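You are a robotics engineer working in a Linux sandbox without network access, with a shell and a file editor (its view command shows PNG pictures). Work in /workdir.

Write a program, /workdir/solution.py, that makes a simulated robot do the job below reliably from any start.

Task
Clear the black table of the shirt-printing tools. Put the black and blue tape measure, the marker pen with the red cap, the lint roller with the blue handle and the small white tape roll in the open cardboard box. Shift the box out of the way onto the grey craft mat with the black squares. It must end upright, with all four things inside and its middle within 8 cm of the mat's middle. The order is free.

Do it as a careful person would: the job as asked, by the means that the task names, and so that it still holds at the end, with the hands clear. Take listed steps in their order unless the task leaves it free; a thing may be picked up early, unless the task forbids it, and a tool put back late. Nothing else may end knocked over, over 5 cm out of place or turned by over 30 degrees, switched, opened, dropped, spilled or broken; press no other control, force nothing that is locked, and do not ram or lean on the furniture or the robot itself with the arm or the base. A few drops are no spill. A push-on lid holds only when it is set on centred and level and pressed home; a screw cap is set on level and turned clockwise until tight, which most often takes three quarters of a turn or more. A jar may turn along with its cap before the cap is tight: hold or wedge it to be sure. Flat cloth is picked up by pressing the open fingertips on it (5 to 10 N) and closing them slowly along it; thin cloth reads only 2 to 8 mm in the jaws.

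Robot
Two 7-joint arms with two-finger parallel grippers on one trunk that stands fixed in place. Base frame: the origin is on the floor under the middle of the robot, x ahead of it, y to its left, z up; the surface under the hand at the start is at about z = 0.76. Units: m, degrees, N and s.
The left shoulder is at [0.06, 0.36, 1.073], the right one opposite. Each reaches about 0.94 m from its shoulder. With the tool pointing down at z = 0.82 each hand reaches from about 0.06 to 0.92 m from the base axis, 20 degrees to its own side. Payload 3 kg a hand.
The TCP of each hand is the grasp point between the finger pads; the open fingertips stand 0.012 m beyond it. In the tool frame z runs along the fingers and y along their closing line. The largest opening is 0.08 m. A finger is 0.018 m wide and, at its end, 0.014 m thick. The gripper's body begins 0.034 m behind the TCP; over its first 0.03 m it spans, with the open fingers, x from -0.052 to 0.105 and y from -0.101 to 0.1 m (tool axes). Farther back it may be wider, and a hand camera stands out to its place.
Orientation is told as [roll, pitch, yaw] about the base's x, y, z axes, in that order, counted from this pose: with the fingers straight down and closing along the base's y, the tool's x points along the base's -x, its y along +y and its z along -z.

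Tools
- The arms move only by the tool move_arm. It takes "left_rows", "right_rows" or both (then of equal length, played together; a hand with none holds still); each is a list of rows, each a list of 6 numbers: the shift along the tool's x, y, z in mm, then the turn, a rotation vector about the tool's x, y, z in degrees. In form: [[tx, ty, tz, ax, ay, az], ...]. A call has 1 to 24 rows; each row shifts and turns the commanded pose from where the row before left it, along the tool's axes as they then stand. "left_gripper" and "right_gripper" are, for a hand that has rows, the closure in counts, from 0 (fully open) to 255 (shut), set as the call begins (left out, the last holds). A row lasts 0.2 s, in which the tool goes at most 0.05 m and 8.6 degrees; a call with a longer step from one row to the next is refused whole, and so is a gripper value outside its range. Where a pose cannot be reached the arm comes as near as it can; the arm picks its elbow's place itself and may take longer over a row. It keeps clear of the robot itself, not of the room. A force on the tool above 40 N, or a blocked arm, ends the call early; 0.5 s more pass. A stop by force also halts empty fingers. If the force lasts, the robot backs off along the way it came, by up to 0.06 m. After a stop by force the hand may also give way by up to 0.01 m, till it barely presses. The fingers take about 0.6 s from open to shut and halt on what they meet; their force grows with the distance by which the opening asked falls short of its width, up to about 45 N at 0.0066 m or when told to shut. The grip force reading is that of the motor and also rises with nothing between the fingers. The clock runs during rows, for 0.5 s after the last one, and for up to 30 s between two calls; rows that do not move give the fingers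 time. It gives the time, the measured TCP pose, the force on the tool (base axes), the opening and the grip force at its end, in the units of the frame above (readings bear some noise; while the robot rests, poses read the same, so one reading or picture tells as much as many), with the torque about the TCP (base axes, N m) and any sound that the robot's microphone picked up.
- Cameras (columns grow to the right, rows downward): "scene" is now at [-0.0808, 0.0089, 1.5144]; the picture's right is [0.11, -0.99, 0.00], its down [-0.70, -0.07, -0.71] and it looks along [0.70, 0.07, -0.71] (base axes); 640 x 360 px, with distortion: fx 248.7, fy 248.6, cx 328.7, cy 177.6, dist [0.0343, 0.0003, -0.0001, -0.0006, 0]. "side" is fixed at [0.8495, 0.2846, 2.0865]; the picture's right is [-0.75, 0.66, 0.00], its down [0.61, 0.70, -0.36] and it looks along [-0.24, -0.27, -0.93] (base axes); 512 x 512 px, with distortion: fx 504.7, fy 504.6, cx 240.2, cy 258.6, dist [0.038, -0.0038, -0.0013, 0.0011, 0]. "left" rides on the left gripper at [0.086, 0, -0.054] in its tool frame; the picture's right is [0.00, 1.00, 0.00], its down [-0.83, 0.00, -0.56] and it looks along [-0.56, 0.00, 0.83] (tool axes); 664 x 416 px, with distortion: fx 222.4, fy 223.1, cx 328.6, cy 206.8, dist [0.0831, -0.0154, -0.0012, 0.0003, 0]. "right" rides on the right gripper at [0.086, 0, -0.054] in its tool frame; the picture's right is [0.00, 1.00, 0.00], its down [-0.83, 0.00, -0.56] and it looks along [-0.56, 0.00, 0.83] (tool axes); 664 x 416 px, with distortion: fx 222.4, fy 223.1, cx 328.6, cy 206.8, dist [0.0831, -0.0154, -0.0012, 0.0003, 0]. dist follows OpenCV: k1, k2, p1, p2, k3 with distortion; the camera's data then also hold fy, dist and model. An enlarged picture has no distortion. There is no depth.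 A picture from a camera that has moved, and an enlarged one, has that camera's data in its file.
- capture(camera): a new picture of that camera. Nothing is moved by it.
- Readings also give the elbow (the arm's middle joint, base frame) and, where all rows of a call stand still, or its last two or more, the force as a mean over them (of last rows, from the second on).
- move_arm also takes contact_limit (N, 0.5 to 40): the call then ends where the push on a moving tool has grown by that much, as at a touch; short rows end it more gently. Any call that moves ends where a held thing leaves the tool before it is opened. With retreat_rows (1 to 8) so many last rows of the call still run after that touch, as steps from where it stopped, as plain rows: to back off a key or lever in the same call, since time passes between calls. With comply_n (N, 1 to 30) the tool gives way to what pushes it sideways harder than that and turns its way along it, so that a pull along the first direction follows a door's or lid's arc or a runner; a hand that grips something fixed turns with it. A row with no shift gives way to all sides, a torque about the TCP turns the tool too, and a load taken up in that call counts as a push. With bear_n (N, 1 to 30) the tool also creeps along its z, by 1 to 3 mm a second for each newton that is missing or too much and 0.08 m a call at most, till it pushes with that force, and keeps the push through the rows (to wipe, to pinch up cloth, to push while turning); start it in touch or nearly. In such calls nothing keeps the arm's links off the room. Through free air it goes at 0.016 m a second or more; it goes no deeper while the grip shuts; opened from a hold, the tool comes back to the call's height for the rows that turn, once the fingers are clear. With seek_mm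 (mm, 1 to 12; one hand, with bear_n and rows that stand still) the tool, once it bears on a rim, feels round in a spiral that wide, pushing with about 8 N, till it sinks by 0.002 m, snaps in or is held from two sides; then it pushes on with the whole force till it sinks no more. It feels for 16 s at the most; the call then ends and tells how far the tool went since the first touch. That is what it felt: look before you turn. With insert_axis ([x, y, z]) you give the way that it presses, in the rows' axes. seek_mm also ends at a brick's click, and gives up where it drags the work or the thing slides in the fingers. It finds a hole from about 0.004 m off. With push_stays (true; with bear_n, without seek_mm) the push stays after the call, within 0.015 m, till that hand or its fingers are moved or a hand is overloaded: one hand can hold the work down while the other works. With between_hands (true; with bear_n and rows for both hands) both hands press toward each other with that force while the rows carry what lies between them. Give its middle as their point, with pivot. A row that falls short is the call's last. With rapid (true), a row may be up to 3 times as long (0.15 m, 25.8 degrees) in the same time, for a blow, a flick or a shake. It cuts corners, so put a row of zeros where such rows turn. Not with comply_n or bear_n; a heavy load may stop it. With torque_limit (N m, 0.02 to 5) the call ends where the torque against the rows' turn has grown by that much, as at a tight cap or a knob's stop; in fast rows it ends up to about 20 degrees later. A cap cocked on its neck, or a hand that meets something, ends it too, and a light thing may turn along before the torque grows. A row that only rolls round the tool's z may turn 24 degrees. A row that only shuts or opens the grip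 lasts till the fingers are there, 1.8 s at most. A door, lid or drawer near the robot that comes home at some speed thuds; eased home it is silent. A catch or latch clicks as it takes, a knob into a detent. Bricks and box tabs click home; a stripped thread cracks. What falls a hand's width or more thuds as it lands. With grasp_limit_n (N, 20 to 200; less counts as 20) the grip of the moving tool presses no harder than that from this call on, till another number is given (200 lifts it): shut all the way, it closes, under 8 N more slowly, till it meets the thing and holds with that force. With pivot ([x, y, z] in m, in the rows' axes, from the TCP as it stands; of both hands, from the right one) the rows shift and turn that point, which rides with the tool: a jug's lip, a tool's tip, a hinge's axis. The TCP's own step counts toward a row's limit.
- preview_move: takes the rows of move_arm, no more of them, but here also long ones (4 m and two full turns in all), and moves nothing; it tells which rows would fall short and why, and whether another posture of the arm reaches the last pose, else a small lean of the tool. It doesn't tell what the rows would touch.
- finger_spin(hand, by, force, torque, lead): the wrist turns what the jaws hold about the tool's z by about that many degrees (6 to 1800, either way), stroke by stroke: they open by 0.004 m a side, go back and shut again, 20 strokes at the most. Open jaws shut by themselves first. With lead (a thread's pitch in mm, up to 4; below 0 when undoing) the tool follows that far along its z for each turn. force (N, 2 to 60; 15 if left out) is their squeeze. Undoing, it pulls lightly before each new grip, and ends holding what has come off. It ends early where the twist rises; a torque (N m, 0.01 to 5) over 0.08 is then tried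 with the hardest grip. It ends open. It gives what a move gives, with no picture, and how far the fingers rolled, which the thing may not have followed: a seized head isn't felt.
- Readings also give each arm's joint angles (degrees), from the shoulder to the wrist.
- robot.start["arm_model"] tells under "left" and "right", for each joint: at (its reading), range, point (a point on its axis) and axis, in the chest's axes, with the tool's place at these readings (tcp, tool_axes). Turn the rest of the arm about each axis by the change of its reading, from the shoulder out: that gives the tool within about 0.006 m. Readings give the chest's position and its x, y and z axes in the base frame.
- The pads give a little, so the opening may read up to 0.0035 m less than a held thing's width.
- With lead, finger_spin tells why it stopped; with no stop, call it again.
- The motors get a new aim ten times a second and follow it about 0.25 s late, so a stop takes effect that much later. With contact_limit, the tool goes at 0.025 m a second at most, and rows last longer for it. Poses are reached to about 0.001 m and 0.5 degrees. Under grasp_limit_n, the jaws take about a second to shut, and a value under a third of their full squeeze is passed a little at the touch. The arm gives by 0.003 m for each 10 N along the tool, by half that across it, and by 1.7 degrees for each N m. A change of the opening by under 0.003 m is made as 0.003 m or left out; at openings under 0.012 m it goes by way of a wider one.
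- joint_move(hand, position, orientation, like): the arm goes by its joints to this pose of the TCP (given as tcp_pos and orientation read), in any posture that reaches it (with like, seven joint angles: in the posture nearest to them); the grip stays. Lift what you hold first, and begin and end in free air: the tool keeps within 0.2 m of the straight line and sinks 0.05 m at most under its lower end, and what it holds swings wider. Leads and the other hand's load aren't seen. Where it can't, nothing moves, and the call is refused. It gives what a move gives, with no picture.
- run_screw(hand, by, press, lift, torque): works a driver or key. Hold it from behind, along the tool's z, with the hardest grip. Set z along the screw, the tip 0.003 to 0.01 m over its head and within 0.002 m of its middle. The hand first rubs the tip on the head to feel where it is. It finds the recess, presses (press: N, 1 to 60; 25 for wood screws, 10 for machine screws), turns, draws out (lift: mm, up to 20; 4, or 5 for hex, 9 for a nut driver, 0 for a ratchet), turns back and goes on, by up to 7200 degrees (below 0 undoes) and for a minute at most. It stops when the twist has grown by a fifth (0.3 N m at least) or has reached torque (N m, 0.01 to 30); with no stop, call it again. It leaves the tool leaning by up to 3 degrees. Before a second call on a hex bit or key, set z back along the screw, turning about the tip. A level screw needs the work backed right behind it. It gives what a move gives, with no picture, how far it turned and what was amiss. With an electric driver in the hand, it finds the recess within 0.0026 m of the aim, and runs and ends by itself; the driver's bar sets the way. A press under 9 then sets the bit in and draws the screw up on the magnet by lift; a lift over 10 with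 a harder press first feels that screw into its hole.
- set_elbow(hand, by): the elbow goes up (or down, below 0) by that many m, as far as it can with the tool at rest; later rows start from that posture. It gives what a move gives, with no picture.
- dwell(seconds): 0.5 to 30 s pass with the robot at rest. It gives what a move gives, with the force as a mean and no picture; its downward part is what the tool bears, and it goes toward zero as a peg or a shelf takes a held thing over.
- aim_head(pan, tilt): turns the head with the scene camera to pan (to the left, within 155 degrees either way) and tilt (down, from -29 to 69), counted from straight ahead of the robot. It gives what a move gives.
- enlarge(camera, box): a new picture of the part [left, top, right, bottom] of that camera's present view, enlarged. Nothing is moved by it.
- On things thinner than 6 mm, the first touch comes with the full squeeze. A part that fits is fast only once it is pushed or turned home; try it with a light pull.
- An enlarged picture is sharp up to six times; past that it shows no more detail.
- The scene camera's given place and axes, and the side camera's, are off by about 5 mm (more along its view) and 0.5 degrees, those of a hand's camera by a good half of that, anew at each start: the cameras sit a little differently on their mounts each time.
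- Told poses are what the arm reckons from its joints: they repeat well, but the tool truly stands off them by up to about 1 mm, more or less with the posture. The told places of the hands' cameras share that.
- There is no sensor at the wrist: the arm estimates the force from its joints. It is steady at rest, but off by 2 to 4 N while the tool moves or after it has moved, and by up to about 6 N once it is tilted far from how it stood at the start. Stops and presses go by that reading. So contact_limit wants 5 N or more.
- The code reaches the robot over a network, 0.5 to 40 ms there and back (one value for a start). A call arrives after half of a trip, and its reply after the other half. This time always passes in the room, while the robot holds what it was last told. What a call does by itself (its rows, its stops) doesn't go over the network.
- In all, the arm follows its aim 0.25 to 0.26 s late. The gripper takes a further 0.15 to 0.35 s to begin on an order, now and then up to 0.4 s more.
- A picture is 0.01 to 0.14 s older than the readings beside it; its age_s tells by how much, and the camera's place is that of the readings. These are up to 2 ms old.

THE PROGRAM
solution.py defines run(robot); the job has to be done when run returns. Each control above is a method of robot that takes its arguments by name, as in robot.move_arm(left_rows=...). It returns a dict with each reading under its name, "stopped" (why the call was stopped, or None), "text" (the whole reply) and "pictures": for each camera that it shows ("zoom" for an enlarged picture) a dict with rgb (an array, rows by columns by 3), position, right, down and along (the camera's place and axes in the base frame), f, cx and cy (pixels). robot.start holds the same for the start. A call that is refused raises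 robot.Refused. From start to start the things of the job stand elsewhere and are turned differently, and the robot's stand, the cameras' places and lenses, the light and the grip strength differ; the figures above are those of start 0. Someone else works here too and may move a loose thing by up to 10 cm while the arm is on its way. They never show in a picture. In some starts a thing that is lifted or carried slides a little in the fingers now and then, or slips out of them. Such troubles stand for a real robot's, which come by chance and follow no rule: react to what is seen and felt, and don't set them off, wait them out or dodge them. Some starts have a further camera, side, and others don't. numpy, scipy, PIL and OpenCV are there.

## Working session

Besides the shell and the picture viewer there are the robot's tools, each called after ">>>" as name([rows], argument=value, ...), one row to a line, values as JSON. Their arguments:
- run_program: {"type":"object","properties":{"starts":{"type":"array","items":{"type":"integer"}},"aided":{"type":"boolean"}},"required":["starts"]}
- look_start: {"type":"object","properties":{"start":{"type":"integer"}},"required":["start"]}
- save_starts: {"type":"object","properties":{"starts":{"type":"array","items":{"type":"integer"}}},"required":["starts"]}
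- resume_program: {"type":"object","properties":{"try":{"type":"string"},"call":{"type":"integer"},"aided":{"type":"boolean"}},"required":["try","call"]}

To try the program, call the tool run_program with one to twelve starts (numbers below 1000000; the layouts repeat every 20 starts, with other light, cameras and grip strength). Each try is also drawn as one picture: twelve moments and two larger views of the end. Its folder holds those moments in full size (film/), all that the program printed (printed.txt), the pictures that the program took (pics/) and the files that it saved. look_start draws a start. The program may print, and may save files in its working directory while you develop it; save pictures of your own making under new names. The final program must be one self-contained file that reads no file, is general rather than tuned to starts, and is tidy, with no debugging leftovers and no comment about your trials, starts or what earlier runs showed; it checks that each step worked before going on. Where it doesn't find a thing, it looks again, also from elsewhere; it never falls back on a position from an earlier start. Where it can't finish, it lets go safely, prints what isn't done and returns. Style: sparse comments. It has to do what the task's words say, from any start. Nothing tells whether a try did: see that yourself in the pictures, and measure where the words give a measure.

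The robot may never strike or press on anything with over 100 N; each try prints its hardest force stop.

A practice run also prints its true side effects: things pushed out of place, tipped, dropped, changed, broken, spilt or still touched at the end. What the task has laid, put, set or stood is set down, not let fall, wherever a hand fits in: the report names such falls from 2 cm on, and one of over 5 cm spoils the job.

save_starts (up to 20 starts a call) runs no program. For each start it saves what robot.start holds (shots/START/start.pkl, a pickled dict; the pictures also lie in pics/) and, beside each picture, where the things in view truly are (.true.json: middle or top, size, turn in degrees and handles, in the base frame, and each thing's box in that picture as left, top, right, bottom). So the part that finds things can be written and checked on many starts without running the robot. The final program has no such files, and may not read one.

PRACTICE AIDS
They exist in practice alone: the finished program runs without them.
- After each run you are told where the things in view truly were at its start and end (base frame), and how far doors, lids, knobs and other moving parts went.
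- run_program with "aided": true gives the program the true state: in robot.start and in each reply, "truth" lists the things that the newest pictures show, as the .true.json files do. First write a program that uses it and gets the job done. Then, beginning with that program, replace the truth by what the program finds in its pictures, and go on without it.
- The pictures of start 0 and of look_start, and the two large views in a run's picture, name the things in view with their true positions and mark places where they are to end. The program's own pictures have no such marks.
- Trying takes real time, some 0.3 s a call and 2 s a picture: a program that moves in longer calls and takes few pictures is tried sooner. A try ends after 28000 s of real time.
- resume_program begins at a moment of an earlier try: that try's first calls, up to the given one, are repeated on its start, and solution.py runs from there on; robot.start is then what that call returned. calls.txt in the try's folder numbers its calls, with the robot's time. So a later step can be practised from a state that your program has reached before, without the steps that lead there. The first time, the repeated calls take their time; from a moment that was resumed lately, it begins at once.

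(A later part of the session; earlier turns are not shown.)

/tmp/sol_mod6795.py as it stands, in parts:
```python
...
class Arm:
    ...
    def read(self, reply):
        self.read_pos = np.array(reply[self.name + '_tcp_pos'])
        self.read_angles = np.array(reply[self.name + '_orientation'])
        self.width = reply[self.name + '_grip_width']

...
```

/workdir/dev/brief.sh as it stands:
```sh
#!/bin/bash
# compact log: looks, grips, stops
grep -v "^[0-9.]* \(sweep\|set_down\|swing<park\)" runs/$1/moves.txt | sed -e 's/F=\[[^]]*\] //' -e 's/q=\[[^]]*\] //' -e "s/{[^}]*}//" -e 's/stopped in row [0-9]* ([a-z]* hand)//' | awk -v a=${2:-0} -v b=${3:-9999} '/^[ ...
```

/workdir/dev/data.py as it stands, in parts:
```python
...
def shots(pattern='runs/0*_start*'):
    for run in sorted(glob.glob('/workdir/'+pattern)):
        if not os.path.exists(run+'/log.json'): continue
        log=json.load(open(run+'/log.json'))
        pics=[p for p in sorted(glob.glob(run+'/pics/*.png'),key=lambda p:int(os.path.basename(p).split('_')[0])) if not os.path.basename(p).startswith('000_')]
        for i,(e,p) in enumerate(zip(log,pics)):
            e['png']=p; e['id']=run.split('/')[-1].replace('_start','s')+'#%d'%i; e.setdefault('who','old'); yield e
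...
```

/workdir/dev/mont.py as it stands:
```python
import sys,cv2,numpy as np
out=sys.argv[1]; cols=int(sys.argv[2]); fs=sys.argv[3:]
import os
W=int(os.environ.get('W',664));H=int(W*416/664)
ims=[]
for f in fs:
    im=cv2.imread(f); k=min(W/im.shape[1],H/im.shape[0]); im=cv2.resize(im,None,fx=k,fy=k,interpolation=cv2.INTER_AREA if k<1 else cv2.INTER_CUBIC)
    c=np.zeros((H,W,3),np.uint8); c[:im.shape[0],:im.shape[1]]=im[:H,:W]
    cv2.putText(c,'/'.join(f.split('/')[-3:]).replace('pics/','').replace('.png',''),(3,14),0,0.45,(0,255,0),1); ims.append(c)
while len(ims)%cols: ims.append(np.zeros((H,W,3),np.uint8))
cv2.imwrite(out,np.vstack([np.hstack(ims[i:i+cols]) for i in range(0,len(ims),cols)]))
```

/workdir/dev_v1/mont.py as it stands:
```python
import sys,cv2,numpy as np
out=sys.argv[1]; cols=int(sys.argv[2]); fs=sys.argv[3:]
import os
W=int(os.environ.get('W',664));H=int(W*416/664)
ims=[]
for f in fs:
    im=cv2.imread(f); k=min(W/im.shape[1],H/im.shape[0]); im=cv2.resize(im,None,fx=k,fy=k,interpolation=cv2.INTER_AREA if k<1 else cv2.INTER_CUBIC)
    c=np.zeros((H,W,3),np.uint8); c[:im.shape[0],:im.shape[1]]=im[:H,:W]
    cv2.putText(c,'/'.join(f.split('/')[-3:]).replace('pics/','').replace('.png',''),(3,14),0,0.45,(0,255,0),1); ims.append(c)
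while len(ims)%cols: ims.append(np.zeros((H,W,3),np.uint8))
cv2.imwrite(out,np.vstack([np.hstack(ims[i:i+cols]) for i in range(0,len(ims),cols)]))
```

>>> run_program(starts=[64,65,66,67,68,69,70,71], aided=true)

```text
start 64: the program ran to its end; ended at 4846 s after 2003 calls; force stops 0; side effects: tape roll white was dropped, not set down; white tape roll was let fall 8 cm into its place; picture: runs/019_start64/film.png
truly, at the start (base frame, m): tape measure middle [0.392, -0.193, 0.793], turned 16.0 degrees; open cardboard box middle [0.487, 0.008, 0.84], turned -90.0 degrees; marker pen middle [0.356, 0.187, 0.769], turned -40.0 degrees; lint roller middle [0.267, -0.05, 0.786], turned -90.0 degrees; white tape roll middle [0.446, 0.298, 0.769], turned -152.0 degrees; craft mat middle [0.89, 0.04, 0.761], turned -90.0 degrees; flower transfer middle [0.57, 0.37, 0.76], its own corners [[0.515, 0.414, 0.76], [0.526, 0.315, 0.76], [0.625, 0.325, 0.76], [0.615, 0.425, 0.76]], 100% lying open; wave transfer middle [0.565, 0.245, 0.76], its own corners [[0.52, 0.299, 0.76], [0.511, 0.199, 0.76], [0.61, 0.191, 0.76], [0.619, 0.29, 0.76]], 100% lying open
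truly, at the end (base frame, m): tape measure middle [0.428, 0.037, 0.776], turned -75.0 degrees; open cardboard box middle [0.878, 0.05, 0.842], turned -90.0 degrees; marker pen middle [0.882, -0.003, 0.776], turned -44.0 degrees; lint roller middle [0.869, 0.08, 0.794], turned -52.0 degrees; white tape roll middle [0.924, 0.095, 0.777], turned -154.0 degrees; craft mat middle [0.89, 0.04, 0.761], turned -90.0 degrees; blank fabric patch middle [0.4, 0.47, 0.761], its own corners [[0.357, 0.512, 0.761], [0.363, 0.422, 0.761], [0.443, 0.428, 0.761], [0.437, 0.518, 0.761]], 100% lying open; flower transfer middle [0.57, 0.37, 0.76], its own corners [[0.515, 0.414, 0.76], [0.526, 0.315, 0.76], [0.625, 0.325, 0.76], [0.615, 0.425, 0.76]], 100% lying open
truly, parts that move: sticky roll turns from 0 (shut) to 360 (open) degrees: 0 at the start, -14.9 to 0 on the way, -14.4 at the end
look 0 find_mat<<module> BOX 0.15 [406.3 340. ]
drop white  [0.65 0.05 0.87]
drop marker [0.51 0.09 1.04]
203.8 send<lower_into_box lint roller [0.6309 0.0476 0.8093] 0.0508 the force on the tool change 
206.3 send<lower_into_box lint roller [0.6312 0.0476 0.8091] 0.0508 the force on the tool change 
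drop tape m [ 0.38 -0.2   1.01]
drop tape m [ 0.56 -0.03  1.06]
458.1 send<swing None [0.5295 0.4431 1.0976] 0.0796 the arm was blocked; the com 
748.4 send<swing None [0.531  0.4425 1.0955] 0.0796 the arm was blocked; the com 
947.7 send<swing None [0.5312 0.4419 1.0953] 0.0796 the arm was blocked; the com 
1147.1 send<swing None [0.5311 0.4452 1.0962] 0.0796 the arm was blocked (forearm 
1347.0 send<swing None [0.5321 0.4431 1.0955] 0.0796 the arm was blocked; the com 
1351.6 send<swing None [0.5303 0.444  1.0965] 0.0796 the arm was blocked; the com 
1542.9 send<swing None [0.5313 0.4427 1.0959] 0.0796 the arm was blocked; the com 
1742.1 send<swing None [0.532  0.4351 1.0962] 0.0796 the arm was blocked; the com 
1744.7 send<swing None [0.5314 0.436  1.0951] 0.0796 the arm was blocked; the com 
1845.3 send<swing None [0.531  0.4385 1.0967] 0.0796 the arm was blocked; the com 
2058.7 send<swing None [0.5299 0.4445 1.0953] 0.0796 the arm was blocked; the com 
2253.9 send<swing None [0.5313 0.4413 1.0965] 0.0796 the arm was blocked; the com 
2452.1 send<swing None [0.5311 0.4421 1.0953] 0.0796 the arm was blocked; the com 
2644.0 send<carry_box None [0.5314 0.0237 0.9158] 0.01 the force on the tool change 
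2703.9 send<carry_box None [0.7812 0.0519 0.9031] 0.0136 the force on the tool change 
2708.4 send<swing None [0.7863 0.0523 1.0327] 0.08  ['left hand out of reach, approached as far as the arm can: row 4 (row 4: the arm is stretched; short by 0.004 m and 3.0 degrees)']
3749.2 send<carry_box None [ 0.4494 -0.0994  0.8966] 0.0144 the force on the tool change 
look 498 WRONG tape m 0.75* d20
look 522 WRONG tape m 0.73* d37
look 533 WRONG tape m 0.74* d38
4756.4 send<pick tape measure [ 0.4033 -0.0309  0.9631] 0.0 the held thing left the tool 
4783.2 send<pick tape measure [0.4183 0.0342 0.889 ] 0.0 the held thing left the tool 
4825.1 send<swing None [0.7864 0.0523 1.0394] 0.08  ['left hand out of reach, approached as far as the arm can: row 5 (row 5: joint 3 at its end (1 is at the shoulder); short by 0.005 m and 3.0 degrees)']
Not done: the tape measure is not in the box

start 65: the program ran to its end; ended at 357 s after 178 calls; force stops 0; side effects: tape roll white was dropped, not set down; marker was dropped, not set down; lint roller was dropped, not set down; marker pen was let fall 27 cm into its place; lint roller was let fall 8 cm into its place; white tape roll was let fall 28 cm into its place; picture: runs/019_start65/film.png
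truly, at the start (base frame, m): tape measure middle [0.491, -0.034, 0.793], turned -145.0 degrees; open cardboard box middle [0.537, 0.158, 0.84], turned -90.0 degrees; marker pen middle [0.349, 0.398, 0.769], turned 1.0 degrees; lint roller middle [0.318, 0.1, 0.786], turned -90.0 degrees; white tape roll middle [0.322, 0.464, 0.769], turned -112.0 degrees; craft mat middle [0.94, 0.19, 0.761], turned -90.0 degrees; blank fabric patch middle [0.45, 0.62, 0.761], its own corners [[0.407, 0.662, 0.761], [0.413, 0.572, 0.761], [0.493, 0.578, 0.761], [0.487, 0.668, 0.761]], 100% lying open
truly, at the end (base frame, m): tape measure middle [0.975, 0.195, 0.801], turned 0.0 degrees; open cardboard box middle [0.925, 0.193, 0.842], turned -90.0 degrees; marker pen middle [0.941, 0.224, 0.796], turned 41.0 degrees; lint roller middle [0.914, 0.169, 0.794], turned -48.0 degrees; white tape roll middle [0.934, 0.264, 0.777], turned -32.0 degrees; craft mat middle [0.94, 0.19, 0.761], turned -90.0 degrees; blank fabric patch middle [0.45, 0.62, 0.761], its own corners [[0.407, 0.662, 0.761], [0.413, 0.572, 0.761], [0.493, 0.578, 0.761], [0.487, 0.668, 0.761]], 100% lying open
truly, parts that move: sticky roll turns from 0 (shut) to 360 (open) degrees: 0 at the start, -0.1 to 33.2 on the way, 32.2 at the end
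drop white  [0.68 0.1  1.07]
drop marker [0.68 0.1  1.06]
drop lint r [0.32 0.09 1.01]
drop lint r [0.67 0.03 0.87]
drop tape m [0.64 0.02 1.05]
341.0 send<carry_box None [0.8281 0.196  0.8973] 0.015 the force on the tool change

start 66: the program ran to its end; ended at 361 s after 183 calls; force stops 0; side effects: tape measure was dropped, not set down; marker was dropped, not set down; tape roll white was dropped, not set down; tape measure was let fall 26 cm into its place; marker pen was let fall 8 cm into its place; white tape roll was let fall 27 cm into its place; picture: runs/019_start66/film.png
truly, at the start (base frame, m): tape measure middle [0.467, -0.299, 0.793], turned -134.0 degrees; open cardboard box middle [0.544, 0.112, 0.849], turned -89.0 degrees; marker pen middle [0.402, 0.115, 0.769], turned 30.0 degrees; lint roller middle [0.318, 0.05, 0.786], turned -90.0 degrees; white tape roll middle [0.384, 0.423, 0.769], turned -29.0 degrees; craft mat middle [0.94, 0.14, 0.761], turned -90.0 degrees
truly, at the end (base frame, m): tape measure middle [0.962, 0.088, 0.784], turned 120.0 degrees; open cardboard box middle [0.913, 0.149, 0.842], turned -90.0 degrees; marker pen middle [0.892, 0.186, 0.777], turned 22.0 degrees; lint roller middle [0.923, 0.161, 0.796], turned -111.0 degrees; white tape roll middle [0.97, 0.167, 0.777], turned 8.0 degrees; craft mat middle [0.94, 0.14, 0.761], turned -90.0 degrees; blank fabric patch middle [0.45, 0.57, 0.761], its own corners [[0.407, 0.612, 0.761], [0.413, 0.522, 0.761], [0.493, 0.528, 0.761], [0.487, 0.618, 0.761]], 100% lying open
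truly, parts that move: sticky roll turns from 0 (shut) to 360 (open) degrees: 0 at the start, -199.4 to 10.1 on the way, -195.4 at the end; heat press handle turns from 0 (shut) to 76 (open) degrees: -0 at the start, -0 to -0 on the way, -0 at the end
look 0 find_mat<<module> BOX 0.62 [59.6  2.7]
drop white  [0.69 0.02 1.07]
drop marker [0.63 0.04 0.87]
drop lint r [0.32 0.04 1.01]
look 20 stow<load_next BOX 0.63 [12.3 -5.7]
drop lint r [0.58 0.26 1.1 ]
246.1 send<lower_into_box lint roller [ 0.6626 -0.0978  0.7999] 0.0509 the force on the tool change 
drop tape m [ 0.62 -0.12  1.06]
345.2 send<carry_box None [0.8169 0.1522 0.898 ] 0.0149 the force on the tool change

start 67: the program ran to its end; ended at 336 s after 180 calls; force stops 0; side effects: marker was dropped, not set down; lint roller was dropped, not set down; tape roll white was dropped, not set down; marker pen was let fall 24 cm into its place; lint roller was let fall 7 cm into its place; white tape roll was let fall 7 cm into its place; picture: runs/019_start67/film.png
truly, at the start (base frame, m): tape measure middle [0.381, -0.191, 0.793], turned -35.0 degrees; open cardboard box middle [0.537, 0.108, 0.84], turned -90.0 degrees; marker pen middle [0.416, 0.236, 0.769], turned 83.0 degrees; lint roller middle [0.318, 0.05, 0.786], turned -90.0 degrees; white tape roll middle [0.315, 0.229, 0.769], turned -4.0 degrees; craft mat middle [0.94, 0.14, 0.761], turned -90.0 degrees
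truly, at the end (base frame, m): tape measure middle [0.959, 0.136, 0.801], turned -1.0 degrees; open cardboard box middle [0.913, 0.15, 0.842], turned -90.0 degrees; marker pen middle [0.94, 0.237, 0.776], turned 155.0 degrees; lint roller middle [0.886, 0.135, 0.794], turned -61.0 degrees; white tape roll middle [0.951, 0.192, 0.777], turned 17.0 degrees; craft mat middle [0.94, 0.14, 0.761], turned -90.0 degrees; blank fabric patch middle [0.45, 0.57, 0.761], its own corners [[0.407, 0.612, 0.761], [0.413, 0.522, 0.761], [0.493, 0.528, 0.761], [0.487, 0.618, 0.761]], 100% lying open
truly, parts that move: sticky roll turns from 0 (shut) to 360 (open) degrees: 0 at the start, -0.1 to 11.1 on the way, 10.9 at the end
drop white  [0.69 0.04 0.87]
drop marker [0.62 0.05 1.06]
drop lint r [0.32 0.04 1.01]
drop lint r [ 0.67 -0.01  0.87]
drop tape m [ 0.54 -0.09  1.04]
look 26 stow<load_next BOX 0.7 [ -2.7 -13.8]

start 68: the program ran to its end; ended at 371 s after 202 calls; force stops 0; side effects: marker was dropped, not set down; lint roller was dropped, not set down; tape roll white was dropped, not set down; marker pen was let fall 22 cm into its place; lint roller was let fall 6 cm into its place; white tape roll was let fall 27 cm into its place; picture: runs/019_start68/film.png
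truly, at the start (base frame, m): tape measure middle [0.32, -0.139, 0.793], turned -53.0 degrees; open cardboard box middle [0.537, 0.158, 0.84], turned -90.0 degrees; marker pen middle [0.381, 0.28, 0.769], turned 100.0 degrees; lint roller middle [0.318, 0.1, 0.786], turned -90.0 degrees; white tape roll middle [0.353, 0.402, 0.769], turned 97.0 degrees; craft mat middle [0.94, 0.19, 0.761], turned -90.0 degrees
truly, at the end (base frame, m): tape measure middle [0.954, 0.213, 0.802], turned -104.0 degrees; open cardboard box middle [0.924, 0.192, 0.842], turned -90.0 degrees; marker pen middle [0.88, 0.22, 0.776], turned 57.0 degrees; lint roller middle [0.9, 0.197, 0.794], turned -112.0 degrees; white tape roll middle [0.968, 0.204, 0.777], turned 129.0 degrees; craft mat middle [0.94, 0.19, 0.761], turned -90.0 degrees; blank fabric patch middle [0.45, 0.62, 0.761], its own corners [[0.407, 0.662, 0.761], [0.413, 0.572, 0.761], [0.493, 0.578, 0.761], [0.487, 0.668, 0.761]], 100% lying open
truly, parts that move: sticky roll turns from 0 (shut) to 360 (open) degrees: 0 at the start, -1.9 to 95.4 on the way, 95.4 at the end
look 0 find_mat<<module> BOX 0.6 [64.8 -5.9]
drop white  [0.69 0.01 0.99]
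drop marker [0.65 0.01 0.99]
drop lint r [0.32 0.09 1.01]
drop lint r [ 0.66 -0.02  0.87]
drop tape m [ 0.36 -0.11  1.02]
274.8 send<lower_into_box tape measure [0.7054 0.0387 0.8445] 0.0717 the force on the tool change 
277.4 send<lower_into_box tape measure [0.7057 0.0389 0.8434] 0.0717 the force on the tool change 
295.3 send<lower_into_box tape measure [0.7047 0.0361 0.8091] 0.0717 the force on the tool change 
297.8 send<lower_into_box tape measure [0.7043 0.0362 0.8089] 0.0717 the force on the tool change

start 69: the program ran to its end; ended at 405 s after 213 calls; force stops 0; side effects: marker was dropped, not set down; marker pen was let fall 28 cm into its place; picture: runs/019_start69/film.png
truly, at the start (base frame, m): tape measure middle [0.395, -0.151, 0.793], turned -177.0 degrees; open cardboard box middle [0.535, 0.16, 0.849], turned -91.0 degrees; marker pen middle [0.439, 0.281, 0.77], turned 19.0 degrees; lint roller middle [0.318, 0.1, 0.786], turned -90.0 degrees; white tape roll middle [0.345, 0.53, 0.769], turned -119.0 degrees; craft mat middle [0.94, 0.19, 0.761], turned -90.0 degrees
truly, at the end (base frame, m): tape measure middle [0.878, 0.194, 0.793], turned 89.0 degrees; open cardboard box middle [0.925, 0.19, 0.842], turned -90.0 degrees; lint roller middle [0.928, 0.232, 0.796], turned -46.0 degrees; white tape roll middle [0.983, 0.281, 0.777], turned -88.0 degrees; craft mat middle [0.94, 0.19, 0.761], turned -90.0 degrees; blank fabric patch middle [0.45, 0.62, 0.761], its own corners [[0.407, 0.662, 0.761], [0.413, 0.572, 0.761], [0.493, 0.578, 0.761], [0.487, 0.668, 0.761]], 100% lying open
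truly, parts that move: sticky roll turns from 0 (shut) to 360 (open) degrees: 0 at the start, -6.1 to 42 on the way, 31.2 at the end
drop white  [0.68 0.14 1.06]
143.7 send<lower_into_box white tape roll [0.6866 0.0039 0.784 ] 0.049 the force on the tool change 
drop marker [ 0.69 -0.02  1.07]
220.9 send<lower_into_box lint roller [0.6661 0.0076 0.7981] 0.0508 the force on the tool change 
drop tape m [ 0.39 -0.15  1.01]
drop tape m [ 0.57 -0.06  1.05]
332.6 send<lower_into_box tape measure [ 0.6279 -0.0362  0.8064] 0.072 the force on the tool change 
335.0 send<lower_into_box tape measure [ 0.6279 -0.0362  0.8063] 0.072 the force on the tool change

start 70: the program ran to its end; ended at 955 s after 505 calls; force stops 0; side effects: tape roll white was dropped, not set down; white tape roll was let fall 7 cm into its place; picture: runs/019_start70/film.png
truly, at the start (base frame, m): tape measure middle [0.361, -0.338, 0.793], turned -72.0 degrees; open cardboard box middle [0.537, 0.108, 0.84], turned -90.0 degrees; marker pen middle [0.292, 0.492, 0.769], turned 81.0 degrees; lint roller middle [0.318, 0.05, 0.786], turned -90.0 degrees; white tape roll middle [0.432, 0.265, 0.769], turned 35.0 degrees; craft mat middle [0.94, 0.14, 0.761], turned -90.0 degrees
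truly, at the end (base frame, m): tape measure middle [0.869, 0.082, 0.784], turned -178.0 degrees; open cardboard box middle [0.913, 0.152, 0.842], turned -90.0 degrees; marker pen middle [0.897, 0.144, 0.776], turned 172.0 degrees; lint roller middle [0.914, 0.195, 0.812], turned -44.0 degrees; white tape roll middle [0.933, 0.18, 0.777], turned 36.0 degrees; craft mat middle [0.94, 0.14, 0.761], turned -90.0 degrees; blank fabric patch middle [0.45, 0.57, 0.761], its own corners [[0.407, 0.612, 0.761], [0.413, 0.522, 0.761], [0.493, 0.528, 0.761], [0.487, 0.618, 0.761]], 100% lying open
truly, parts that move: sticky roll turns from 0 (shut) to 360 (open) degrees: 0 at the start, -8.1 to 0 on the way, -7.9 at the end; heat press handle turns from 0 (shut) to 76 (open) degrees: -0 at the start, -0 to -0 on the way, -0 at the end
0199 0.8789] 0.0318 the force on the tool change 
493.6 send<lower_into_box tape measure [0.6476 0.0198 0.8771] 0.0318 the force on the tool change 
531.2 send<pick tape measure [ 0.3765 -0.4111  0.9001] 0.0 the held thing left the tool 
561.9 send<lower_into_box tape measure [0.6492 0.0192 0.8776] 0.0318 the force on the tool change 
572.4 send<lower_into_box tape measure [0.6488 0.0198 0.8764] 0.0318 the force on the tool change 
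583.8 send<lower_into_box tape measure [0.6569 0.0198 0.8787] 0.0318 the force on the tool change 
594.5 send<lower_into_box tape measure [0.6494 0.0195 0.8778] 0.0318 the force on the tool change 
606.0 send<lower_into_box tape measure [0.6583 0.0198 0.8772] 0.0318 the force on the tool change 
617.2 send<lower_into_box tape measure [0.648  0.0203 0.8779] 0.0318 the force on the tool change 
628.0 send<lower_into_box tape measure [0.6484 0.0198 0.8761] 0.0318 the force on the tool change 
644.5 send<put_back tape measure [ 0.3733 -0.4118  0.8053] 0.0318 the force on the tool change 
678.6 send<lower_into_box tape measure [0.648  0.0207 0.8777] 0.0318 the force on the tool change 
689.3 send<lower_into_box tape measure [0.6479 0.0191 0.8758] 0.0318 the force on the tool change 
700.8 send<lower_into_box tape measure [0.6586 0.02   0.8792] 0.0318 the force on the tool change 
711.5 send<lower_into_box tape measure [0.6489 0.0211 0.878 ] 0.0318 the force on the tool change 
722.9 send<lower_into_box tape measure [0.6572 0.0202 0.8767] 0.0318 the force on the tool change 
734.2 send<lower_into_box tape measure [0.6493 0.0192 0.8771] 0.0318 the force on the tool change 
745.0 send<lower_into_box tape measure [0.6486 0.0207 0.8765] 0.0318 the force on the tool change 
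761.4 send<put_back tape measure [ 0.3721 -0.4122  0.8055] 0.0318 the force on the tool change 
786.6 send<swing tape measure [ 0.5227 -0.3276  1.0317] 0.0 the held thing left the tool 
833.7 send<lower_into_box tape measure [0.6475 0.0207 0.8753] 0.0318 the force on the tool change 
846.6 send<lower_into_box tape measure [0.6391 0.0376 0.8695] 0.0318 the force on the tool change 
848.9 send<lower_into_box tape measure [0.6389 0.0376 0.8693] 0.0318 the force on the tool change 
862.3 send<lower_into_box tape measure [0.6582 0.0243 0.8748] 0.0318 the force on the tool change 
878.3 send<lower_into_box tape measure [0.6405 0.0072 0.8276] 0.0318 the force on the tool change 
880.7 send<lower_into_box tape measure [0.6404 0.0069 0.8275] 0.0318 the force on the tool change

start 71: the program ran to its end; ended at 484 s after 250 calls; force stops 0; side effects: none; picture: runs/019_start71/film.png
truly, at the start (base frame, m): tape measure middle [0.333, -0.283, 0.793], turned 121.0 degrees; open cardboard box middle [0.485, 0.104, 0.849], turned -90.0 degrees; marker pen middle [0.344, 0.459, 0.769], turned 3.0 degrees; lint roller middle [0.268, 0.05, 0.786], turned -90.0 degrees; white tape roll middle [0.43, 0.243, 0.769], turned 122.0 degrees; craft mat middle [0.89, 0.14, 0.761], turned -90.0 degrees
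truly, at the end (base frame, m): tape measure middle [0.841, 0.121, 0.801], turned 0.0 degrees; open cardboard box middle [0.886, 0.135, 0.842], turned -90.0 degrees; marker pen middle [0.907, 0.065, 0.776], turned 0.0 degrees; lint roller middle [0.889, 0.168, 0.794], turned -46.0 degrees; white tape roll middle [0.947, 0.224, 0.777], turned 124.0 degrees; craft mat middle [0.89, 0.14, 0.761], turned -90.0 degrees; blank fabric patch middle [0.4, 0.57, 0.761], its own corners [[0.357, 0.612, 0.761], [0.363, 0.522, 0.761], [0.443, 0.528, 0.761], [0.437, 0.618, 0.761]], 100% lying open; flower transfer middle [0.57, 0.47, 0.76], its own corners [[0.515, 0.514, 0.76], [0.526, 0.415, 0.76], [0.625, 0.426, 0.76], [0.614, 0.525, 0.76]], 100% lying open; wave transfer middle [0.565, 0.345, 0.76], its own corners [[0.52, 0.399, 0.76], [0.511, 0.3, 0.76], [0.61, 0.291, 0.76], [0.619, 0.39, 0.76]], 100% lying open
truly, parts that move: sticky roll turns from 0 (shut) to 360 (open) degrees: 0 at the start, -0.4 to 0.1 on the way, -0.4 at the end; heat press handle turns from 0 (shut) to 76 (open) degrees: -0 at the start, -0 to -0 on the way, -0 at the end
93.7 send<lower_into_box white tape roll [0.6416 0.0389 0.784 ] 0.0483 the force on the tool change 
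drop marker [0.63 0.16 1.05]
201.1 send<lower_into_box marker pen [ 0.6522 -0.0764  0.7845] 0.0168 the force on the tool change 
drop tape m [ 0.38 -0.36  1.01]
drop tape m [ 0.52 -0.24  1.04]
457.7 send<carry_box None [0.7888 0.1387 0.8951] 0.0154 the force on the tool change
```

```bash
cd /workdir; bash dev/brief.sh 019_start64 290 470 | cut -c1-150 | head -120; grep "blocked" runs/019_start64/moves.txt | head -4
```

```text
290.6 send<swing left 14  [0.4838 0.0242 1.0856] [0.4, 25.2, 0.5] w=0.0796  
   look #32 look_over<search
      white  0.32 d321 | marker 0.97* d4 | lint r 0.84* d15 | tape m 0.59 d4
298.6 send<swing left 24  [0.5551 0.0233 1.0971] [-0.1, 14.4, -172.6] w=0.0796  
299.3 send<swing left 1  [0.5574 0.0234 1.0969] [-0.2, 13.9, 180.0] w=0.0796  
   look #33 look_over<search
      white  0.44 d288 | marker 1.01* d2 | lint r 0.99* d0 | tape m 0.29 d437
302.8 send<swing left 6  [0.5565 0.2431 1.0973] [-0.1, 13.9, -179.9] w=0.0796  
   look #34 look_over<search
      white  0.50 d5 | marker 0.00 d-1 | lint r 0.84* d15 | tape m 0.56 d6
309.9 send<swing left 24  [0.3685 0.4148 1.1402] [-0.1, 0.9, -6.8] w=0.0796  
310.6 send<swing left 1  [0.3592 0.4179 1.1424] [0.0, 0.3, 0.3] w=0.0796  
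316.1 send<swing right 24  [ 0.5527 -0.2097  1.0986] [-0.3, 13.2, 172.9] w=0.08  
316.8 send<swing right 1  [ 0.5579 -0.1965  1.0972] [-0.3, 14.0, -179.9] w=0.08  
   look #35 look_over<search
      white  0.00 d-1 | marker 0.99* d3 | lint r 1.01* d11 | tape m 0.43 d6
323.6 send<swing right 24  [ 0.371  -0.4161  1.1376] [0.1, 0.3, 7.3] w=0.08  
324.4 send<swing right 1  [ 0.3613 -0.4216  1.1387] [0.1, -0.1, 0.1] w=0.08  
329.7 send<swing left 24  [0.7012 0.0489 1.0979] [-0.5, 13.2, -173.1] w=0.0796  
330.6 send<swing left 1  [0.7078 0.0233 1.0959] [-0.4, 13.7, -179.8] w=0.0796  
   look #36 look_over<search
      white  0.46 d293 | marker 0.00 d-1 | lint r 0.98* d10 | tape m 0.41 d441
333.7 send<swing left 4  [0.6074 0.1035 1.0964] [-0.2, 13.9, -179.6] w=0.0796  
   look #37 look_over<search
      white  0.59 d2 | marker 1.00* d3 | lint r 0.97* d7 | tape m 0.42 d413
337.2 send<swing left 5  [ 0.5078 -0.0567  1.0965] [-0.5, 13.8, -179.6] w=0.0796  
   look #38 look_over<search
      white  0.38 d259 | marker 1.01* d3 | lint r 1.02* d4 | tape m 0.31 d401
344.2 send<swing left 24  [0.4265 0.2486 1.0861] [0.4, 24.9, -6.8] w=0.0796  
345.0 send<swing left 1  [0.4201 0.2586 1.0851] [0.2, 25.1, 0.5] w=0.0796  
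   look #39 look_over<search
      white  0.43 d207 | marker 0.00 d-1 | lint r 0.00 d-1 | tape m 0.72 d3
347.6 send<swing left 5  [0.3594 0.4185 1.1409] [-0.1, 0.3, -0.1] w=0.0796  
349.3 send<swing right 6  [ 0.4208 -0.2405  1.0846] [0.2, 25.1, 0.4] w=0.08  
   look #40 look_over<search
      white  0.50 d249 | marker 0.00 d-1 | lint r 0.58 d471 | tape m 0.54 d466
352.5 send<swing right 6  [ 0.361  -0.4217  1.1387] [0.2, 0.1, 0.4] w=0.08  
356.6 send<swing left 14  [ 3.8610e-01 -3.0000e-04  1.0853e+00] [-0.1, 25.1, 0.3] w=0.0796  
   look #41 look_over<search
      white  0.25 d106 | marker 0.43 d46 | lint r 0.22 d175 | tape m 0.68 d1
364.0 send<swing left 24  [0.5301 0.4442 1.0981] [-0.2, 13.7, -175.5] w=0.0796  
   look #42 look_over<search
      white  0.41 d332 | marker 0.00 d-1 | lint r 0.27 d216 | tape m 0.71 d6
370.6 send<swing left 24  [0.3845 0.476  1.0865] [0.1, 25.2, 0.5] w=0.0796  
   look #43 look_over<search
      white  0.44 d361 | marker 0.00 d-1 | lint r 0.00 d-1 | tape m 0.78* d18
374.9 send<swing left 13  [0.4494 0.0701 1.01  ] [0.3, 0.4, 0.8] w=0.0796  
   look #44 sight_grasp<pick
      white  0.41 d203 | marker 0.00 d-1 | lint r 0.00 d-1 | tape m 0.72 d2
378.2 send<swing left 4  [0.4837 0.0238 1.0848] [0.4, 25.3, 0.2] w=0.0796  
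   look #45 look_over<search
      white  0.31 d324 | marker 0.98* d4 | lint r 0.84* d15 | tape m 0.63 d3
386.1 send<swing left 24  [0.5546 0.0236 1.0966] [-0.1, 14.3, -172.7] w=0.0796  
386.8 send<swing left 1  [0.5574 0.023  1.0967] [-0.2, 13.8, -180.0] w=0.0796  
   look #46 look_over<search
      white  0.41 d286 | marker 1.01* d2 | lint r 1.00* d1 | tape m 0.30 d445
391.3 send<swing left 6  [0.5578 0.2418 1.0976] [-0.3, 13.8, -179.8] w=0.0796  
   look #47 look_over<search
      white  0.51 d5 | marker 0.00 d-1 | lint r 0.84* d15 | tape m 0.57 d4
399.4 send<swing left 24  [0.3685 0.414  1.1403] [0.2, 0.9, -7.0] w=0.0796  
400.2 send<swing left 1  [0.3601 0.4177 1.1423] [0.3, 0.4, 0.3] w=0.0796  
405.5 send<swing right 24  [ 0.5525 -0.2096  1.0989] [-0.1, 13.2, 172.9] w=0.08  
406.2 send<swing right 1  [ 0.558  -0.1961  1.097 ] [-0.2, 14.2, -179.9] w=0.08  
   look #48 look_over<search
      white  0.00 d-1 | marker 1.01* d3 | lint r 1.01* d11 | tape m 0.40 d48
413.2 send<swing right 24  [ 0.3709 -0.4168  1.1377] [0.3, 0.3, 7.2] w=0.08  
414.0 send<swing right 1  [ 0.3609 -0.4211  1.139 ] [0.3, -0.2, 0.0] w=0.08  
420.1 send<swing left 24  [0.7022 0.0496 1.0971] [-0.2, 13.3, -172.5] w=0.0796  
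420.9 send<swing left 1  [0.7081 0.0246 1.0955] [-0.2, 13.7, -179.8] w=0.0796  
   look #49 look_over<search
      white  0.45 d288 | marker 0.29 d30 | lint r 0.98* d10 | tape m 0.40 d442
424.8 send<swing left 4  [0.6079 0.1039 1.0958] [-0.1, 13.8, -179.8] w=0.0796  
   look #50 look_over<search
      white  0.58 d1 | marker 0.99* d4 | lint r 0.98* d7 | tape m 0.44 d412
429.2 send<swing left 5  [ 0.5089 -0.0554  1.0964] [-0.1, 13.8, -179.7] w=0.0796  
   look #51 look_over<search
      white  0.40 d259 | marker 1.01* d2 | lint r 1.02* d5 | tape m 0.27 d417
437.6 send<swing left 24  [0.4272 0.249  1.0862] [0.1, 24.9, -6.9] w=0.0796  
438.4 send<swing left 1  [0.4198 0.2588 1.0859] [0.2, 25.4, 0.4] w=0.0796  
   look #52 look_over<search
      white  0.43 d208 | marker 0.00 d-1 | lint r 0.23 d476 | tape m 0.72 d15
441.3 send<swing left 5  [0.3589 0.4182 1.1416] [0.3, 0.0, 0.4] w=0.0796  
443.0 send<swing right 6  [ 0.4202 -0.2406  1.0846] [-0.2, 25.1, 0.1] w=0.08  
   look #53 look_over<search
      white  0.42 d203 | marker 0.00 d-1 | lint r 0.58 d468 | tape m 0.54 d466
446.2 send<swing right 6  [ 0.3613 -0.4213  1.1392] [0.4, 0.0, 0.1] w=0.08  
450.3 send<swing left 14  [ 0.3859 -0.0015  1.0857] [0.0, 25.2, 0.1] w=0.0796  
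   look #54 look_over<search
      white  0.32 d107 | marker 0.46 d46 | lint r 0.24 d175 | tape m 0.67 d1
458.1 send<swing left 24  [0.5295 0.4431 1.0976] [0.0, 13.7, -174.5] w=0.0796 : the arm was blocked; the commanded pose is now the meas
468.8 send<swing left 24  [0.5297 0.4447 1.0969] [-0.2, 13.8, -175.6] w=0.0796  
   look #55 look_over<search
      white  0.38 d327 | marker 0.00 d-1 | lint r 0.28 d216 | tape m 0.70 d7
458.1 send<swing left 24 {'left_gripper': 0} [0.5295 0.4431 1.0976] [0.0, 13.7, -174.5] w=0.0796 F=[0.6, -0.4, 2.1] q=[-107, 66, 116, 134, -64, 79, -140] stopped in row 24 (left hand): the arm was blocked; the commanded pose is now the measured 
748.4 send<swing left 24 {'left_gripper': 0} [0.531  0.4425 1.0955] [0.1, 13.7, -174.5] w=0.0796 F=[1.0, -1.5, -0.5] q=[-107, 66, 116, 134, -64, 79, -140] stopped in row 24 (left hand): the arm was blocked; the commanded pose is now the measured 
947.7 send<swing left 24 {'left_gripper': 0} [0.5312 0.4419 1.0953] [0.1, 13.6, -174.8] w=0.0796 F=[2.4, -0.5, 0.7] q=[-107, 66, 116, 134, -64, 79, -141] stopped in row 24 (left hand): the arm was blocked; the commanded pose is now the measured 
1147.1 send<swing left 24 {'left_gripper': 0} [0.5311 0.4452 1.0962] [-0.2, 13.9, -175.1] w=0.0796 F=[1.8, -2.0, 1.2] q=[-107, 66, 116, 134, -64, 79, -141] stopped in row 24 (left hand): the arm was blocked (forearm on something outside); the com 
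```

```bash
cd /workdir && cat > dev/png.py <<'EOF'
import sys; sys.path.insert(0,'/workdir/dev')
from data import *
print(' '.join(e['png'] for k in sys.argv[2:] for e in shots('runs/'+sys.argv[1]) if e['id'].endswith('#'+k)))
EOF
W=640 python3 dev/mont.py pics/m.png 2 $(python3 dev/png.py 019_start64 31 32 39 41 43 44); python3 - <<'EOF'
import json
L=json.load(open('/workdir/runs/019_start64/log.json'))
for i in (32,41,44): print(i,L[i]['truth'].get('tape measure'),L[i]['truth'].get('open cardboard box')['centre'])
EOF
grep -o "q=\[[^]]*\]" runs/019_start64/moves.txt | sed -n '150,185p' | tr '\n' ' '
```

```text
32 {'name': 'tape measure', 'centre': [0.462, -0.023, 0.794], 'size': [0.072, 0.032, 0.067], 'yaw': 28.0, 'tilt': 103, 'foot_top_z': [0.751, 0.837]} [0.626, 0.021, 0.841]
41 {'name': 'tape measure', 'centre': [0.462, -0.023, 0.794], 'size': [0.072, 0.032, 0.067], 'yaw': 28.0, 'tilt': 103, 'foot_top_z': [0.751, 0.837]} [0.626, 0.021, 0.841]
44 {'name': 'tape measure', 'centre': [0.462, -0.023, 0.794], 'size': [0.072, 0.032, 0.067], 'yaw': 28.0, 'tilt': 103, 'foot_top_z': [0.751, 0.837]} [0.626, 0.021, 0.841]
q=[-20, 54, 80, 79, -64, 80, -124] q=[-50, 49, 97, 111, -61, 75, -118] q=[-29, 43, 93, 107, -57, 76, -102] q=[-93, 33, 118, 128, -18, 93, 31] q=[-98, 34, 120, 130, -16, 92, 36] q=[-128, 69, 140, 146, -38, 96, 31] q=[-20, -17, 33, 130, 13, 90, 6] q=[-26, -48, 11, 149, 9, 78, -21] q=[-71, 0, 112, 115, 17, 85, 37] q=[-107, 66, 116, 134, -64, 79, -140] q=[38, -29, -45, 139, -26, 50, -167] q=[-2, -21, -13, 136, -10, 90, -10] q=[20, -7, 17, 136, 2, 51, 39] q=[19, 12, 16, 100, 11, 89, 33] q=[12, 3, 25, 115, -14, 53, -129] q=[12, 2, 24, 115, -12, 52, -138] q=[3, -14, 10, 134, -1, 46, -166] q=[-30, -46, 15, 148, 11, 78, -28] q=[-32, -49, 16, 149, 12, 79, -24] q=[12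, -13, 6, 132, -5, 48, -152] q=[13, -12, 6, 132, -4, 46, -159] q=[-24, -45, 10, 148, 7, 77, -25] q=[-25, -48, 11, 149, 8, 78, -20] q=[-1, 27, 36, 86, -27, 64, -132] q=[0, 30, 37, 83, -28, 63, -137] q=[-15, 3, 42, 115, -11, 50, -147] q=[-2, 7, 49, 112, -19, 55, -124] q=[-21, -16, 33, 129, 10, 90, 0] q=[-22, -18, 32, 130, 12, 90, 4] q=[-26, -48, 11, 149, 8, 78, -20] q=[-20, -17, 32, 129, 13, 90, 6] q=[-25, -48, 11, 149, 8, 78, -20] q=[-11, 0, 53, 115, 16, 85, 37] q=[-12, -20, 1, 140, 2, 46, -188] q=[-55, -26, 35, 136, 4, 89, -26] q=[-45, -53, 25, 148, 20, 82, -32] 
```

View /workdir/pics/m.png

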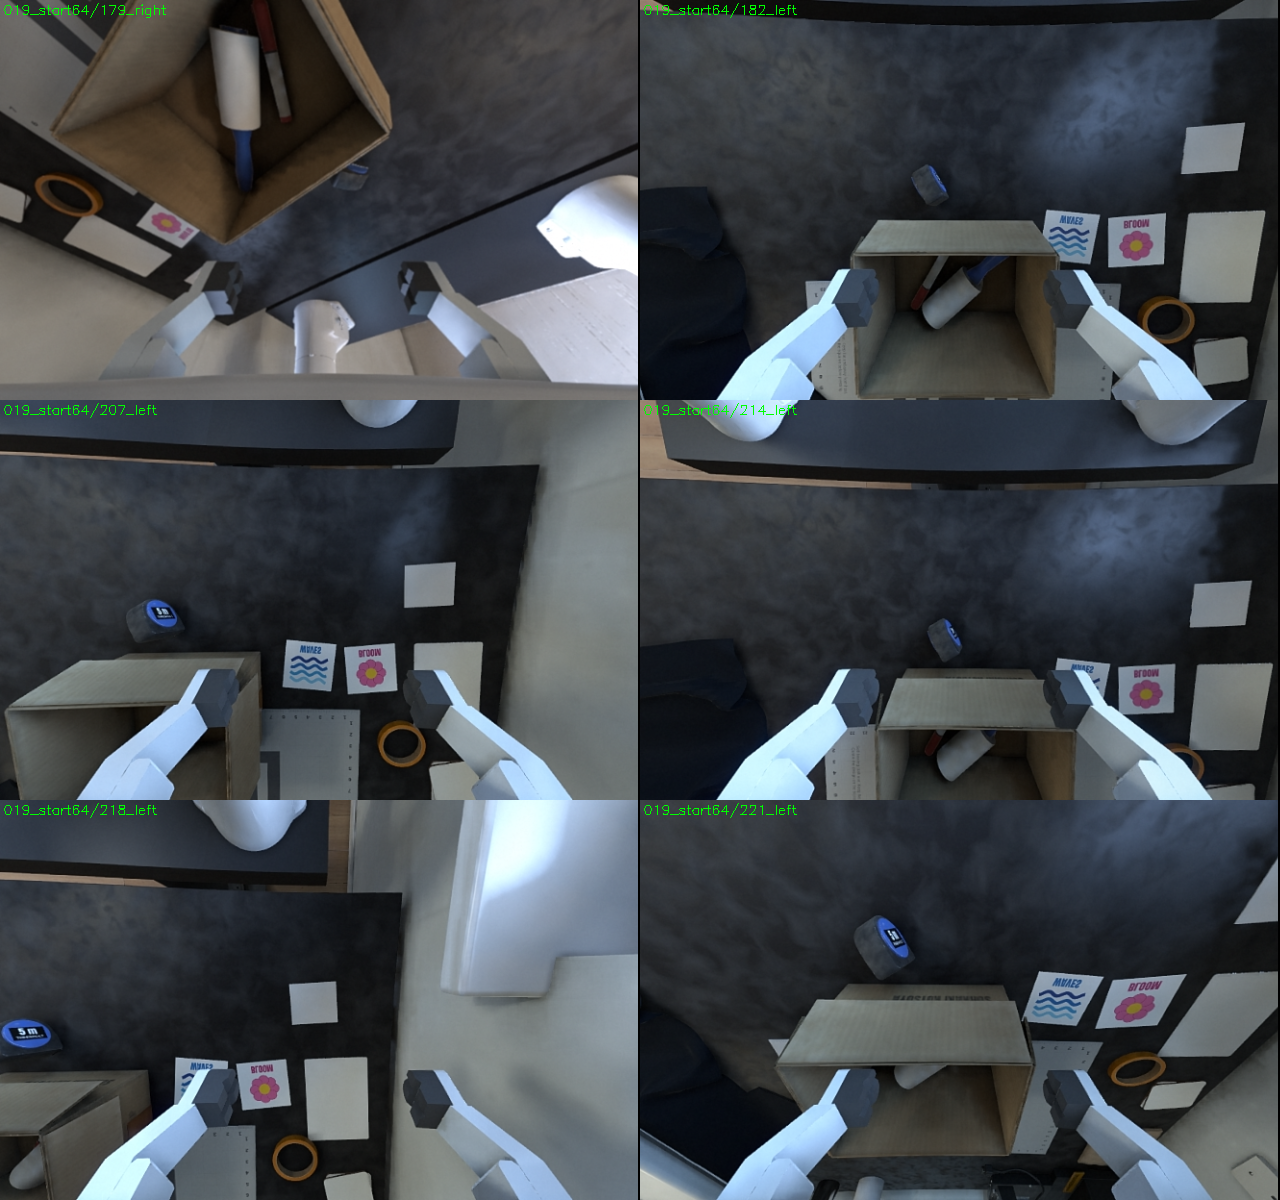

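```bash
cd /workdir && cat > dev/t_elbow.py <<'EOF'
import glob,re,json,sys,numpy as np
for run in sorted(sum([glob.glob('/workdir/runs/'+p) for p in sys.argv[1:]],[])):
    try: lines=open(run+'/moves.txt').read().split('\n'); L=json.load(open(run+'/log.json'))
    except: continue
    mat=next(e['truth']['craft mat']['centre'] for e in L if 'craft mat' in e['truth'])
    worst={'left':(0,),'right':(0,)}; tw={'left':0,'right':0}
    for l in lines:
        m=re.match(r'([\d.]+) (\S+) (\w+) \d+ (\{.*?\}) \[(.*?)\] .*q=\[(.*?)\]',l)
        if not m: continue
        q=np.array(m.group(6).split(','),float); a,b,c=np.radians([-q[0],q[1],-q[2]])
        y=0.316*np.sin(b)*np.sin(a)+0.0825*(np.cos(c)*np.cos(b)*np.sin(a)+np.sin(c)*np.cos(a))
        h=m.group(3); out=y*(1 if h=='left' else -1); tw[h]=max(tw[h],abs(q[2]))
        if out>worst[h][0]: worst[h]=(round(float(out),2),m.group(1),m.group(2)[:22],np.array(m.group(5).split(),float).round(2).tolist(),q[:3].astype(int).tolist())
    print(run[-11:],'gap %.2f'%(mat[1]+0.605-0.36-worst['left'][0]),worst['left'],'q3',tw['left'],'| R',worst['right'][0],tw['right'])
EOF
python3 dev/t_elbow.py '014_*' '017_*' '018_*' '019_*' | sort -k3 -n | head -24
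```

```text
019_start64 gap 0.01 (0.28, '2452.1', 'send<swing', [0.53, 0.44, 1.1], [-107, 66, 116]) q3 145.0 | R 0.12 51.0
017_start46 gap 0.18 (0.21, '282.5', 'swing<park', [0.36, 0.42, 1.14], [-138, 63, 143]) q3 143.0 | R 0.2 38.0
018_start63 gap 0.18 (0.21, '1159.3', 'swing<park', [0.36, 0.42, 1.14], [-136, 64, 142]) q3 142.0 | R 0.12 77.0
014_start33 gap 0.22 (0.07, '61.4', 'swing<pick', [0.23, 0.06, 1.01], [47, -35, 14]) q3 24.0 | R 0.12 39.0
018_start58 gap 0.24 (0.05, '80.2', 'pick<load_next', [0.41, 0.32, 1.01], [19, -31, -13]) q3 23.0 | R 0.13 39.0
018_start62 gap 0.24 (0.05, '118.2', 'swing<pick', [0.3, 0.13, 1.01], [32, -35, 13]) q3 40.0 | R 0.13 40.0
017_start42 gap 0.25 (0.04, '120.3', 'swing<pick', [0.3, 0.13, 1.01], [31, -35, 12]) q3 36.0 | R 0.11 38.0
017_start44 gap 0.25 (0.04, '121.3', 'swing<pick', [0.37, 0.18, 1.01], [28, -29, 2]) q3 28.0 | R 0.13 41.0
018_start53 gap 0.25 (0.04, '67.7', 'swing<pick', [0.3, 0.11, 1.01], [38, -28, 8]) q3 29.0 | R 0.13 40.0
014_start25 gap 0.26 (0.17, '195.8', 'swing<pick', [0.32, 0.09, 1.01], [-78, 44, 125]) q3 126.0 | R 0 15.0
014_start24 gap 0.27 (0.02, '127.2', 'pick<load_next', [0.37, 0.18, 1.01], [22, -30, 8]) q3 32.0 | R 0.12 33.0
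018_start57 gap 0.27 (0.02, '78.1', 'pick<load_next', [0.39, 0.3, 1.01], [12, -31, -1]) q3 32.0 | R 0.11 41.0
019_start68 gap 0.27 (0.16, '205.2', 'send<swing', [0.36, 0.42, 1.14], [32, -57, -31]) q3 33.0 | R 0.17 27.0
019_start65 gap 0.28 (0.15, '200.7', 'send<pick', [0.32, 0.09, 1.01], [-82, 39, 129]) q3 142.0 | R 0.16 34.0
014_start20 gap 0.30 (0.03, '75.4', 'pick<load_next', [0.42, 0.26, 1.01], [18, -27, -3]) q3 25.0 | R 0.12 37.0
017_start40 gap 0.30 (0.03, '137.1', 'swing<stow', [0.38, 0.17, 1.07], [22, -32, 8]) q3 33.0 | R 0.15 44.0
018_start60 gap 0.30 (0.03, '122.5', 'swing<pick', [0.38, 0.17, 1.01], [27, -27, 4]) q3 30.0 | R 0.11 35.0
018_start54 gap 0.32 (0.07, '247.0', 'swing<park', [0.36, 0.42, 1.14], [13, -50, -19]) q3 21.0 | R 0.18 31.0
017_start43 gap 0.33 (0.06, '82.8', 'pick<load_next', [0.38, 0.32, 1.01], [18, -38, -12]) q3 24.0 | R 0.12 25.0
014_start30 gap 0.34 (0.05, '122.6', 'pick<load_next', [0.3, 0.53, 0.84], [-6, -8, -35]) q3 35.0 | R 0.14 32.0
018_start52 gap 0.34 (0.05, '129.5', 'pick<load_next', [0.37, 0.29, 1.01], [19, -32, -10]) q3 25.0 | R 0.11 32.0
019_start70 gap 0.34 (0.05, '120.9', 'send<pick', [0.31, 0.52, 0.85], [2, -10, -40]) q3 40.0 | R 0.15 142.0
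014_start23 gap 0.35 (0.03, '62.3', 'swing<pick', [0.38, 0.33, 1.01], [12, -37, -6]) q3 39.0 | R 0.13 28.0
014_start31 gap 0.35 (0.04, '129.0', 'pick<load_next', [0.38, 0.46, 1.01], [4, -31, -21]) q3 28.0 | R 0.26 135.0
```

```bash
cd /workdir && W=640 python3 dev/mont.py pics/m.png 2 $(python3 - <<'EOF'
import sys; sys.path.insert(0,'/workdir/dev')
from data import *
L=[e for e in shots('runs/019_start70') if e['who'].startswith('stow')]
a=[e for e in L if e['load'] and e['load'][0]=='tape measure']
i=L.index(a[0]); print(L[i-1]['png'],a[0]['png'],a[3]['png'],L[-1]['png'])
for e in (L[i-1],a[3],L[-1]): print(e['id'],{k:(v['centre'],v['yaw'],v['tilt'],v['foot_top_z']) for k,v in e['truth'].items() if k in('lint roller','marker pen','white tape roll','tape measure','open cardboard box')},{k:(np.round(v[0],3).tolist(),round(np.degrees(np.arctan2(v[1][1][0],v[1][0][0])))) for k,v in e['packed'].items()},file=sys.stderr)
EOF
); head -12 runs/019_start70/printed.txt | cut -c1-150
```

```text
look 0 find_mat<<module> BOX 0.6 [66.5  0. ]
drop white  [0.7  0.05 0.87]
drop marker [0.62 0.36 1.05]
look 18 stow<load_next BOX 0.27 [ 0.7 -2.3]
214.3 send<lower_into_box lint roller [0.6778 0.0476 0.8107] 0.0507 the force on the tool change 
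216.7 send<lower_into_box lint roller [0.6782 0.0476 0.8107] 0.0507 the force on the tool change 
drop tape m [ 0.38 -0.41  1.01]
279.9 send<pick tape measure [ 0.3784 -0.4056  0.8928] 0.0 the held thing left the tool 
311.3 send<lower_into_box tape measure [0.6489 0.0195 0.8778] 0.0318 the force on the tool change 
322.0 send<lower_into_box tape measure [0.648  0.0193 0.8763] 0.0318 the force on the tool change 
333.2 send<lower_into_box tape measure [0.648  0.0194 0.8779] 0.0318 the force on the tool change 
344.1 send<lower_into_box tape measure [0.6583 0.0199 0.8788] 0.0318 the force on the tool change 019s70#34 {'tape measure': ([0.376, -0.396, 0.793], -73.0, 1, [0.76, 0.827]), 'open cardboard box': ([0.673, 0.019, 0.841], -90.0, 1, [0.76, 0.923]), 'marker pen': ([0.656, 0.001, 0.776], 167.0, 18, [0.763, 0.788]), 'lint roller': ([0.669, 0.057, 0.811], -46.0, 6, [0.794, 0.828]), 'white tape roll': ([0.694, 0.048, 0.777], 37.0, 1, [0.767, 0.786])} {'white tape roll': ([0.018, 0.027, 0.016], 7), 'marker pen': ([-0.021, -0.022, 0.016], 166), 'lint roller': ([-0.001, 0.032, 0.033], -46)}
019s70#40 {'tape measure': ([0.656, 0.019, 1.057], 30.0, 6, [1.02, 1.095]), 'open cardboard box': ([0.673, 0.02, 0.841], -90.0, 1, [0.76, 0.923]), 'marker pen': ([0.656, 0.001, 0.776], 167.0, 18, [0.763, 0.788]), 'lint roller': ([0.669, 0.057, 0.811], -46.0, 6, [0.794, 0.828]), 'white tape roll': ([0.694, 0.048, 0.777], 37.0, 1, [0.767, 0.786])} {'white tape roll': ([0.018, 0.027, 0.016], 7), 'marker pen': ([-0.021, -0.022, 0.016], 166), 'lint roller': ([-0.001, 0.032, 0.033], -46)}
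019s70#88 {'tape measure': ([0.631, -0.045, 0.783], -178.0, 90, [0.766, 0.799]), 'open cardboard box': ([0.674, 0.024, 0.841], -90.0, 1, [0.76, 0.923]), 'marker pen': ([0.659, 0.017, 0.775], 172.0, 54, [0.761, 0.789]), 'lint roller': ([0.675, 0.068, 0.811], -43.0, 3, [0.794, 0.828]), 'white tape roll': ([0.695, 0.053, 0.777], 37.0, 1, [0.767, 0.786])} {'white tape roll': ([0.018, 0.027, 0.016], 7), 'marker pen': ([-0.021, -0.022, 0.016], 166), 'lint roller': ([-0.001, 0.032, 0.033], -46), 'tape measure': ([-0.045, -0.02, 0.055], -165)}
```

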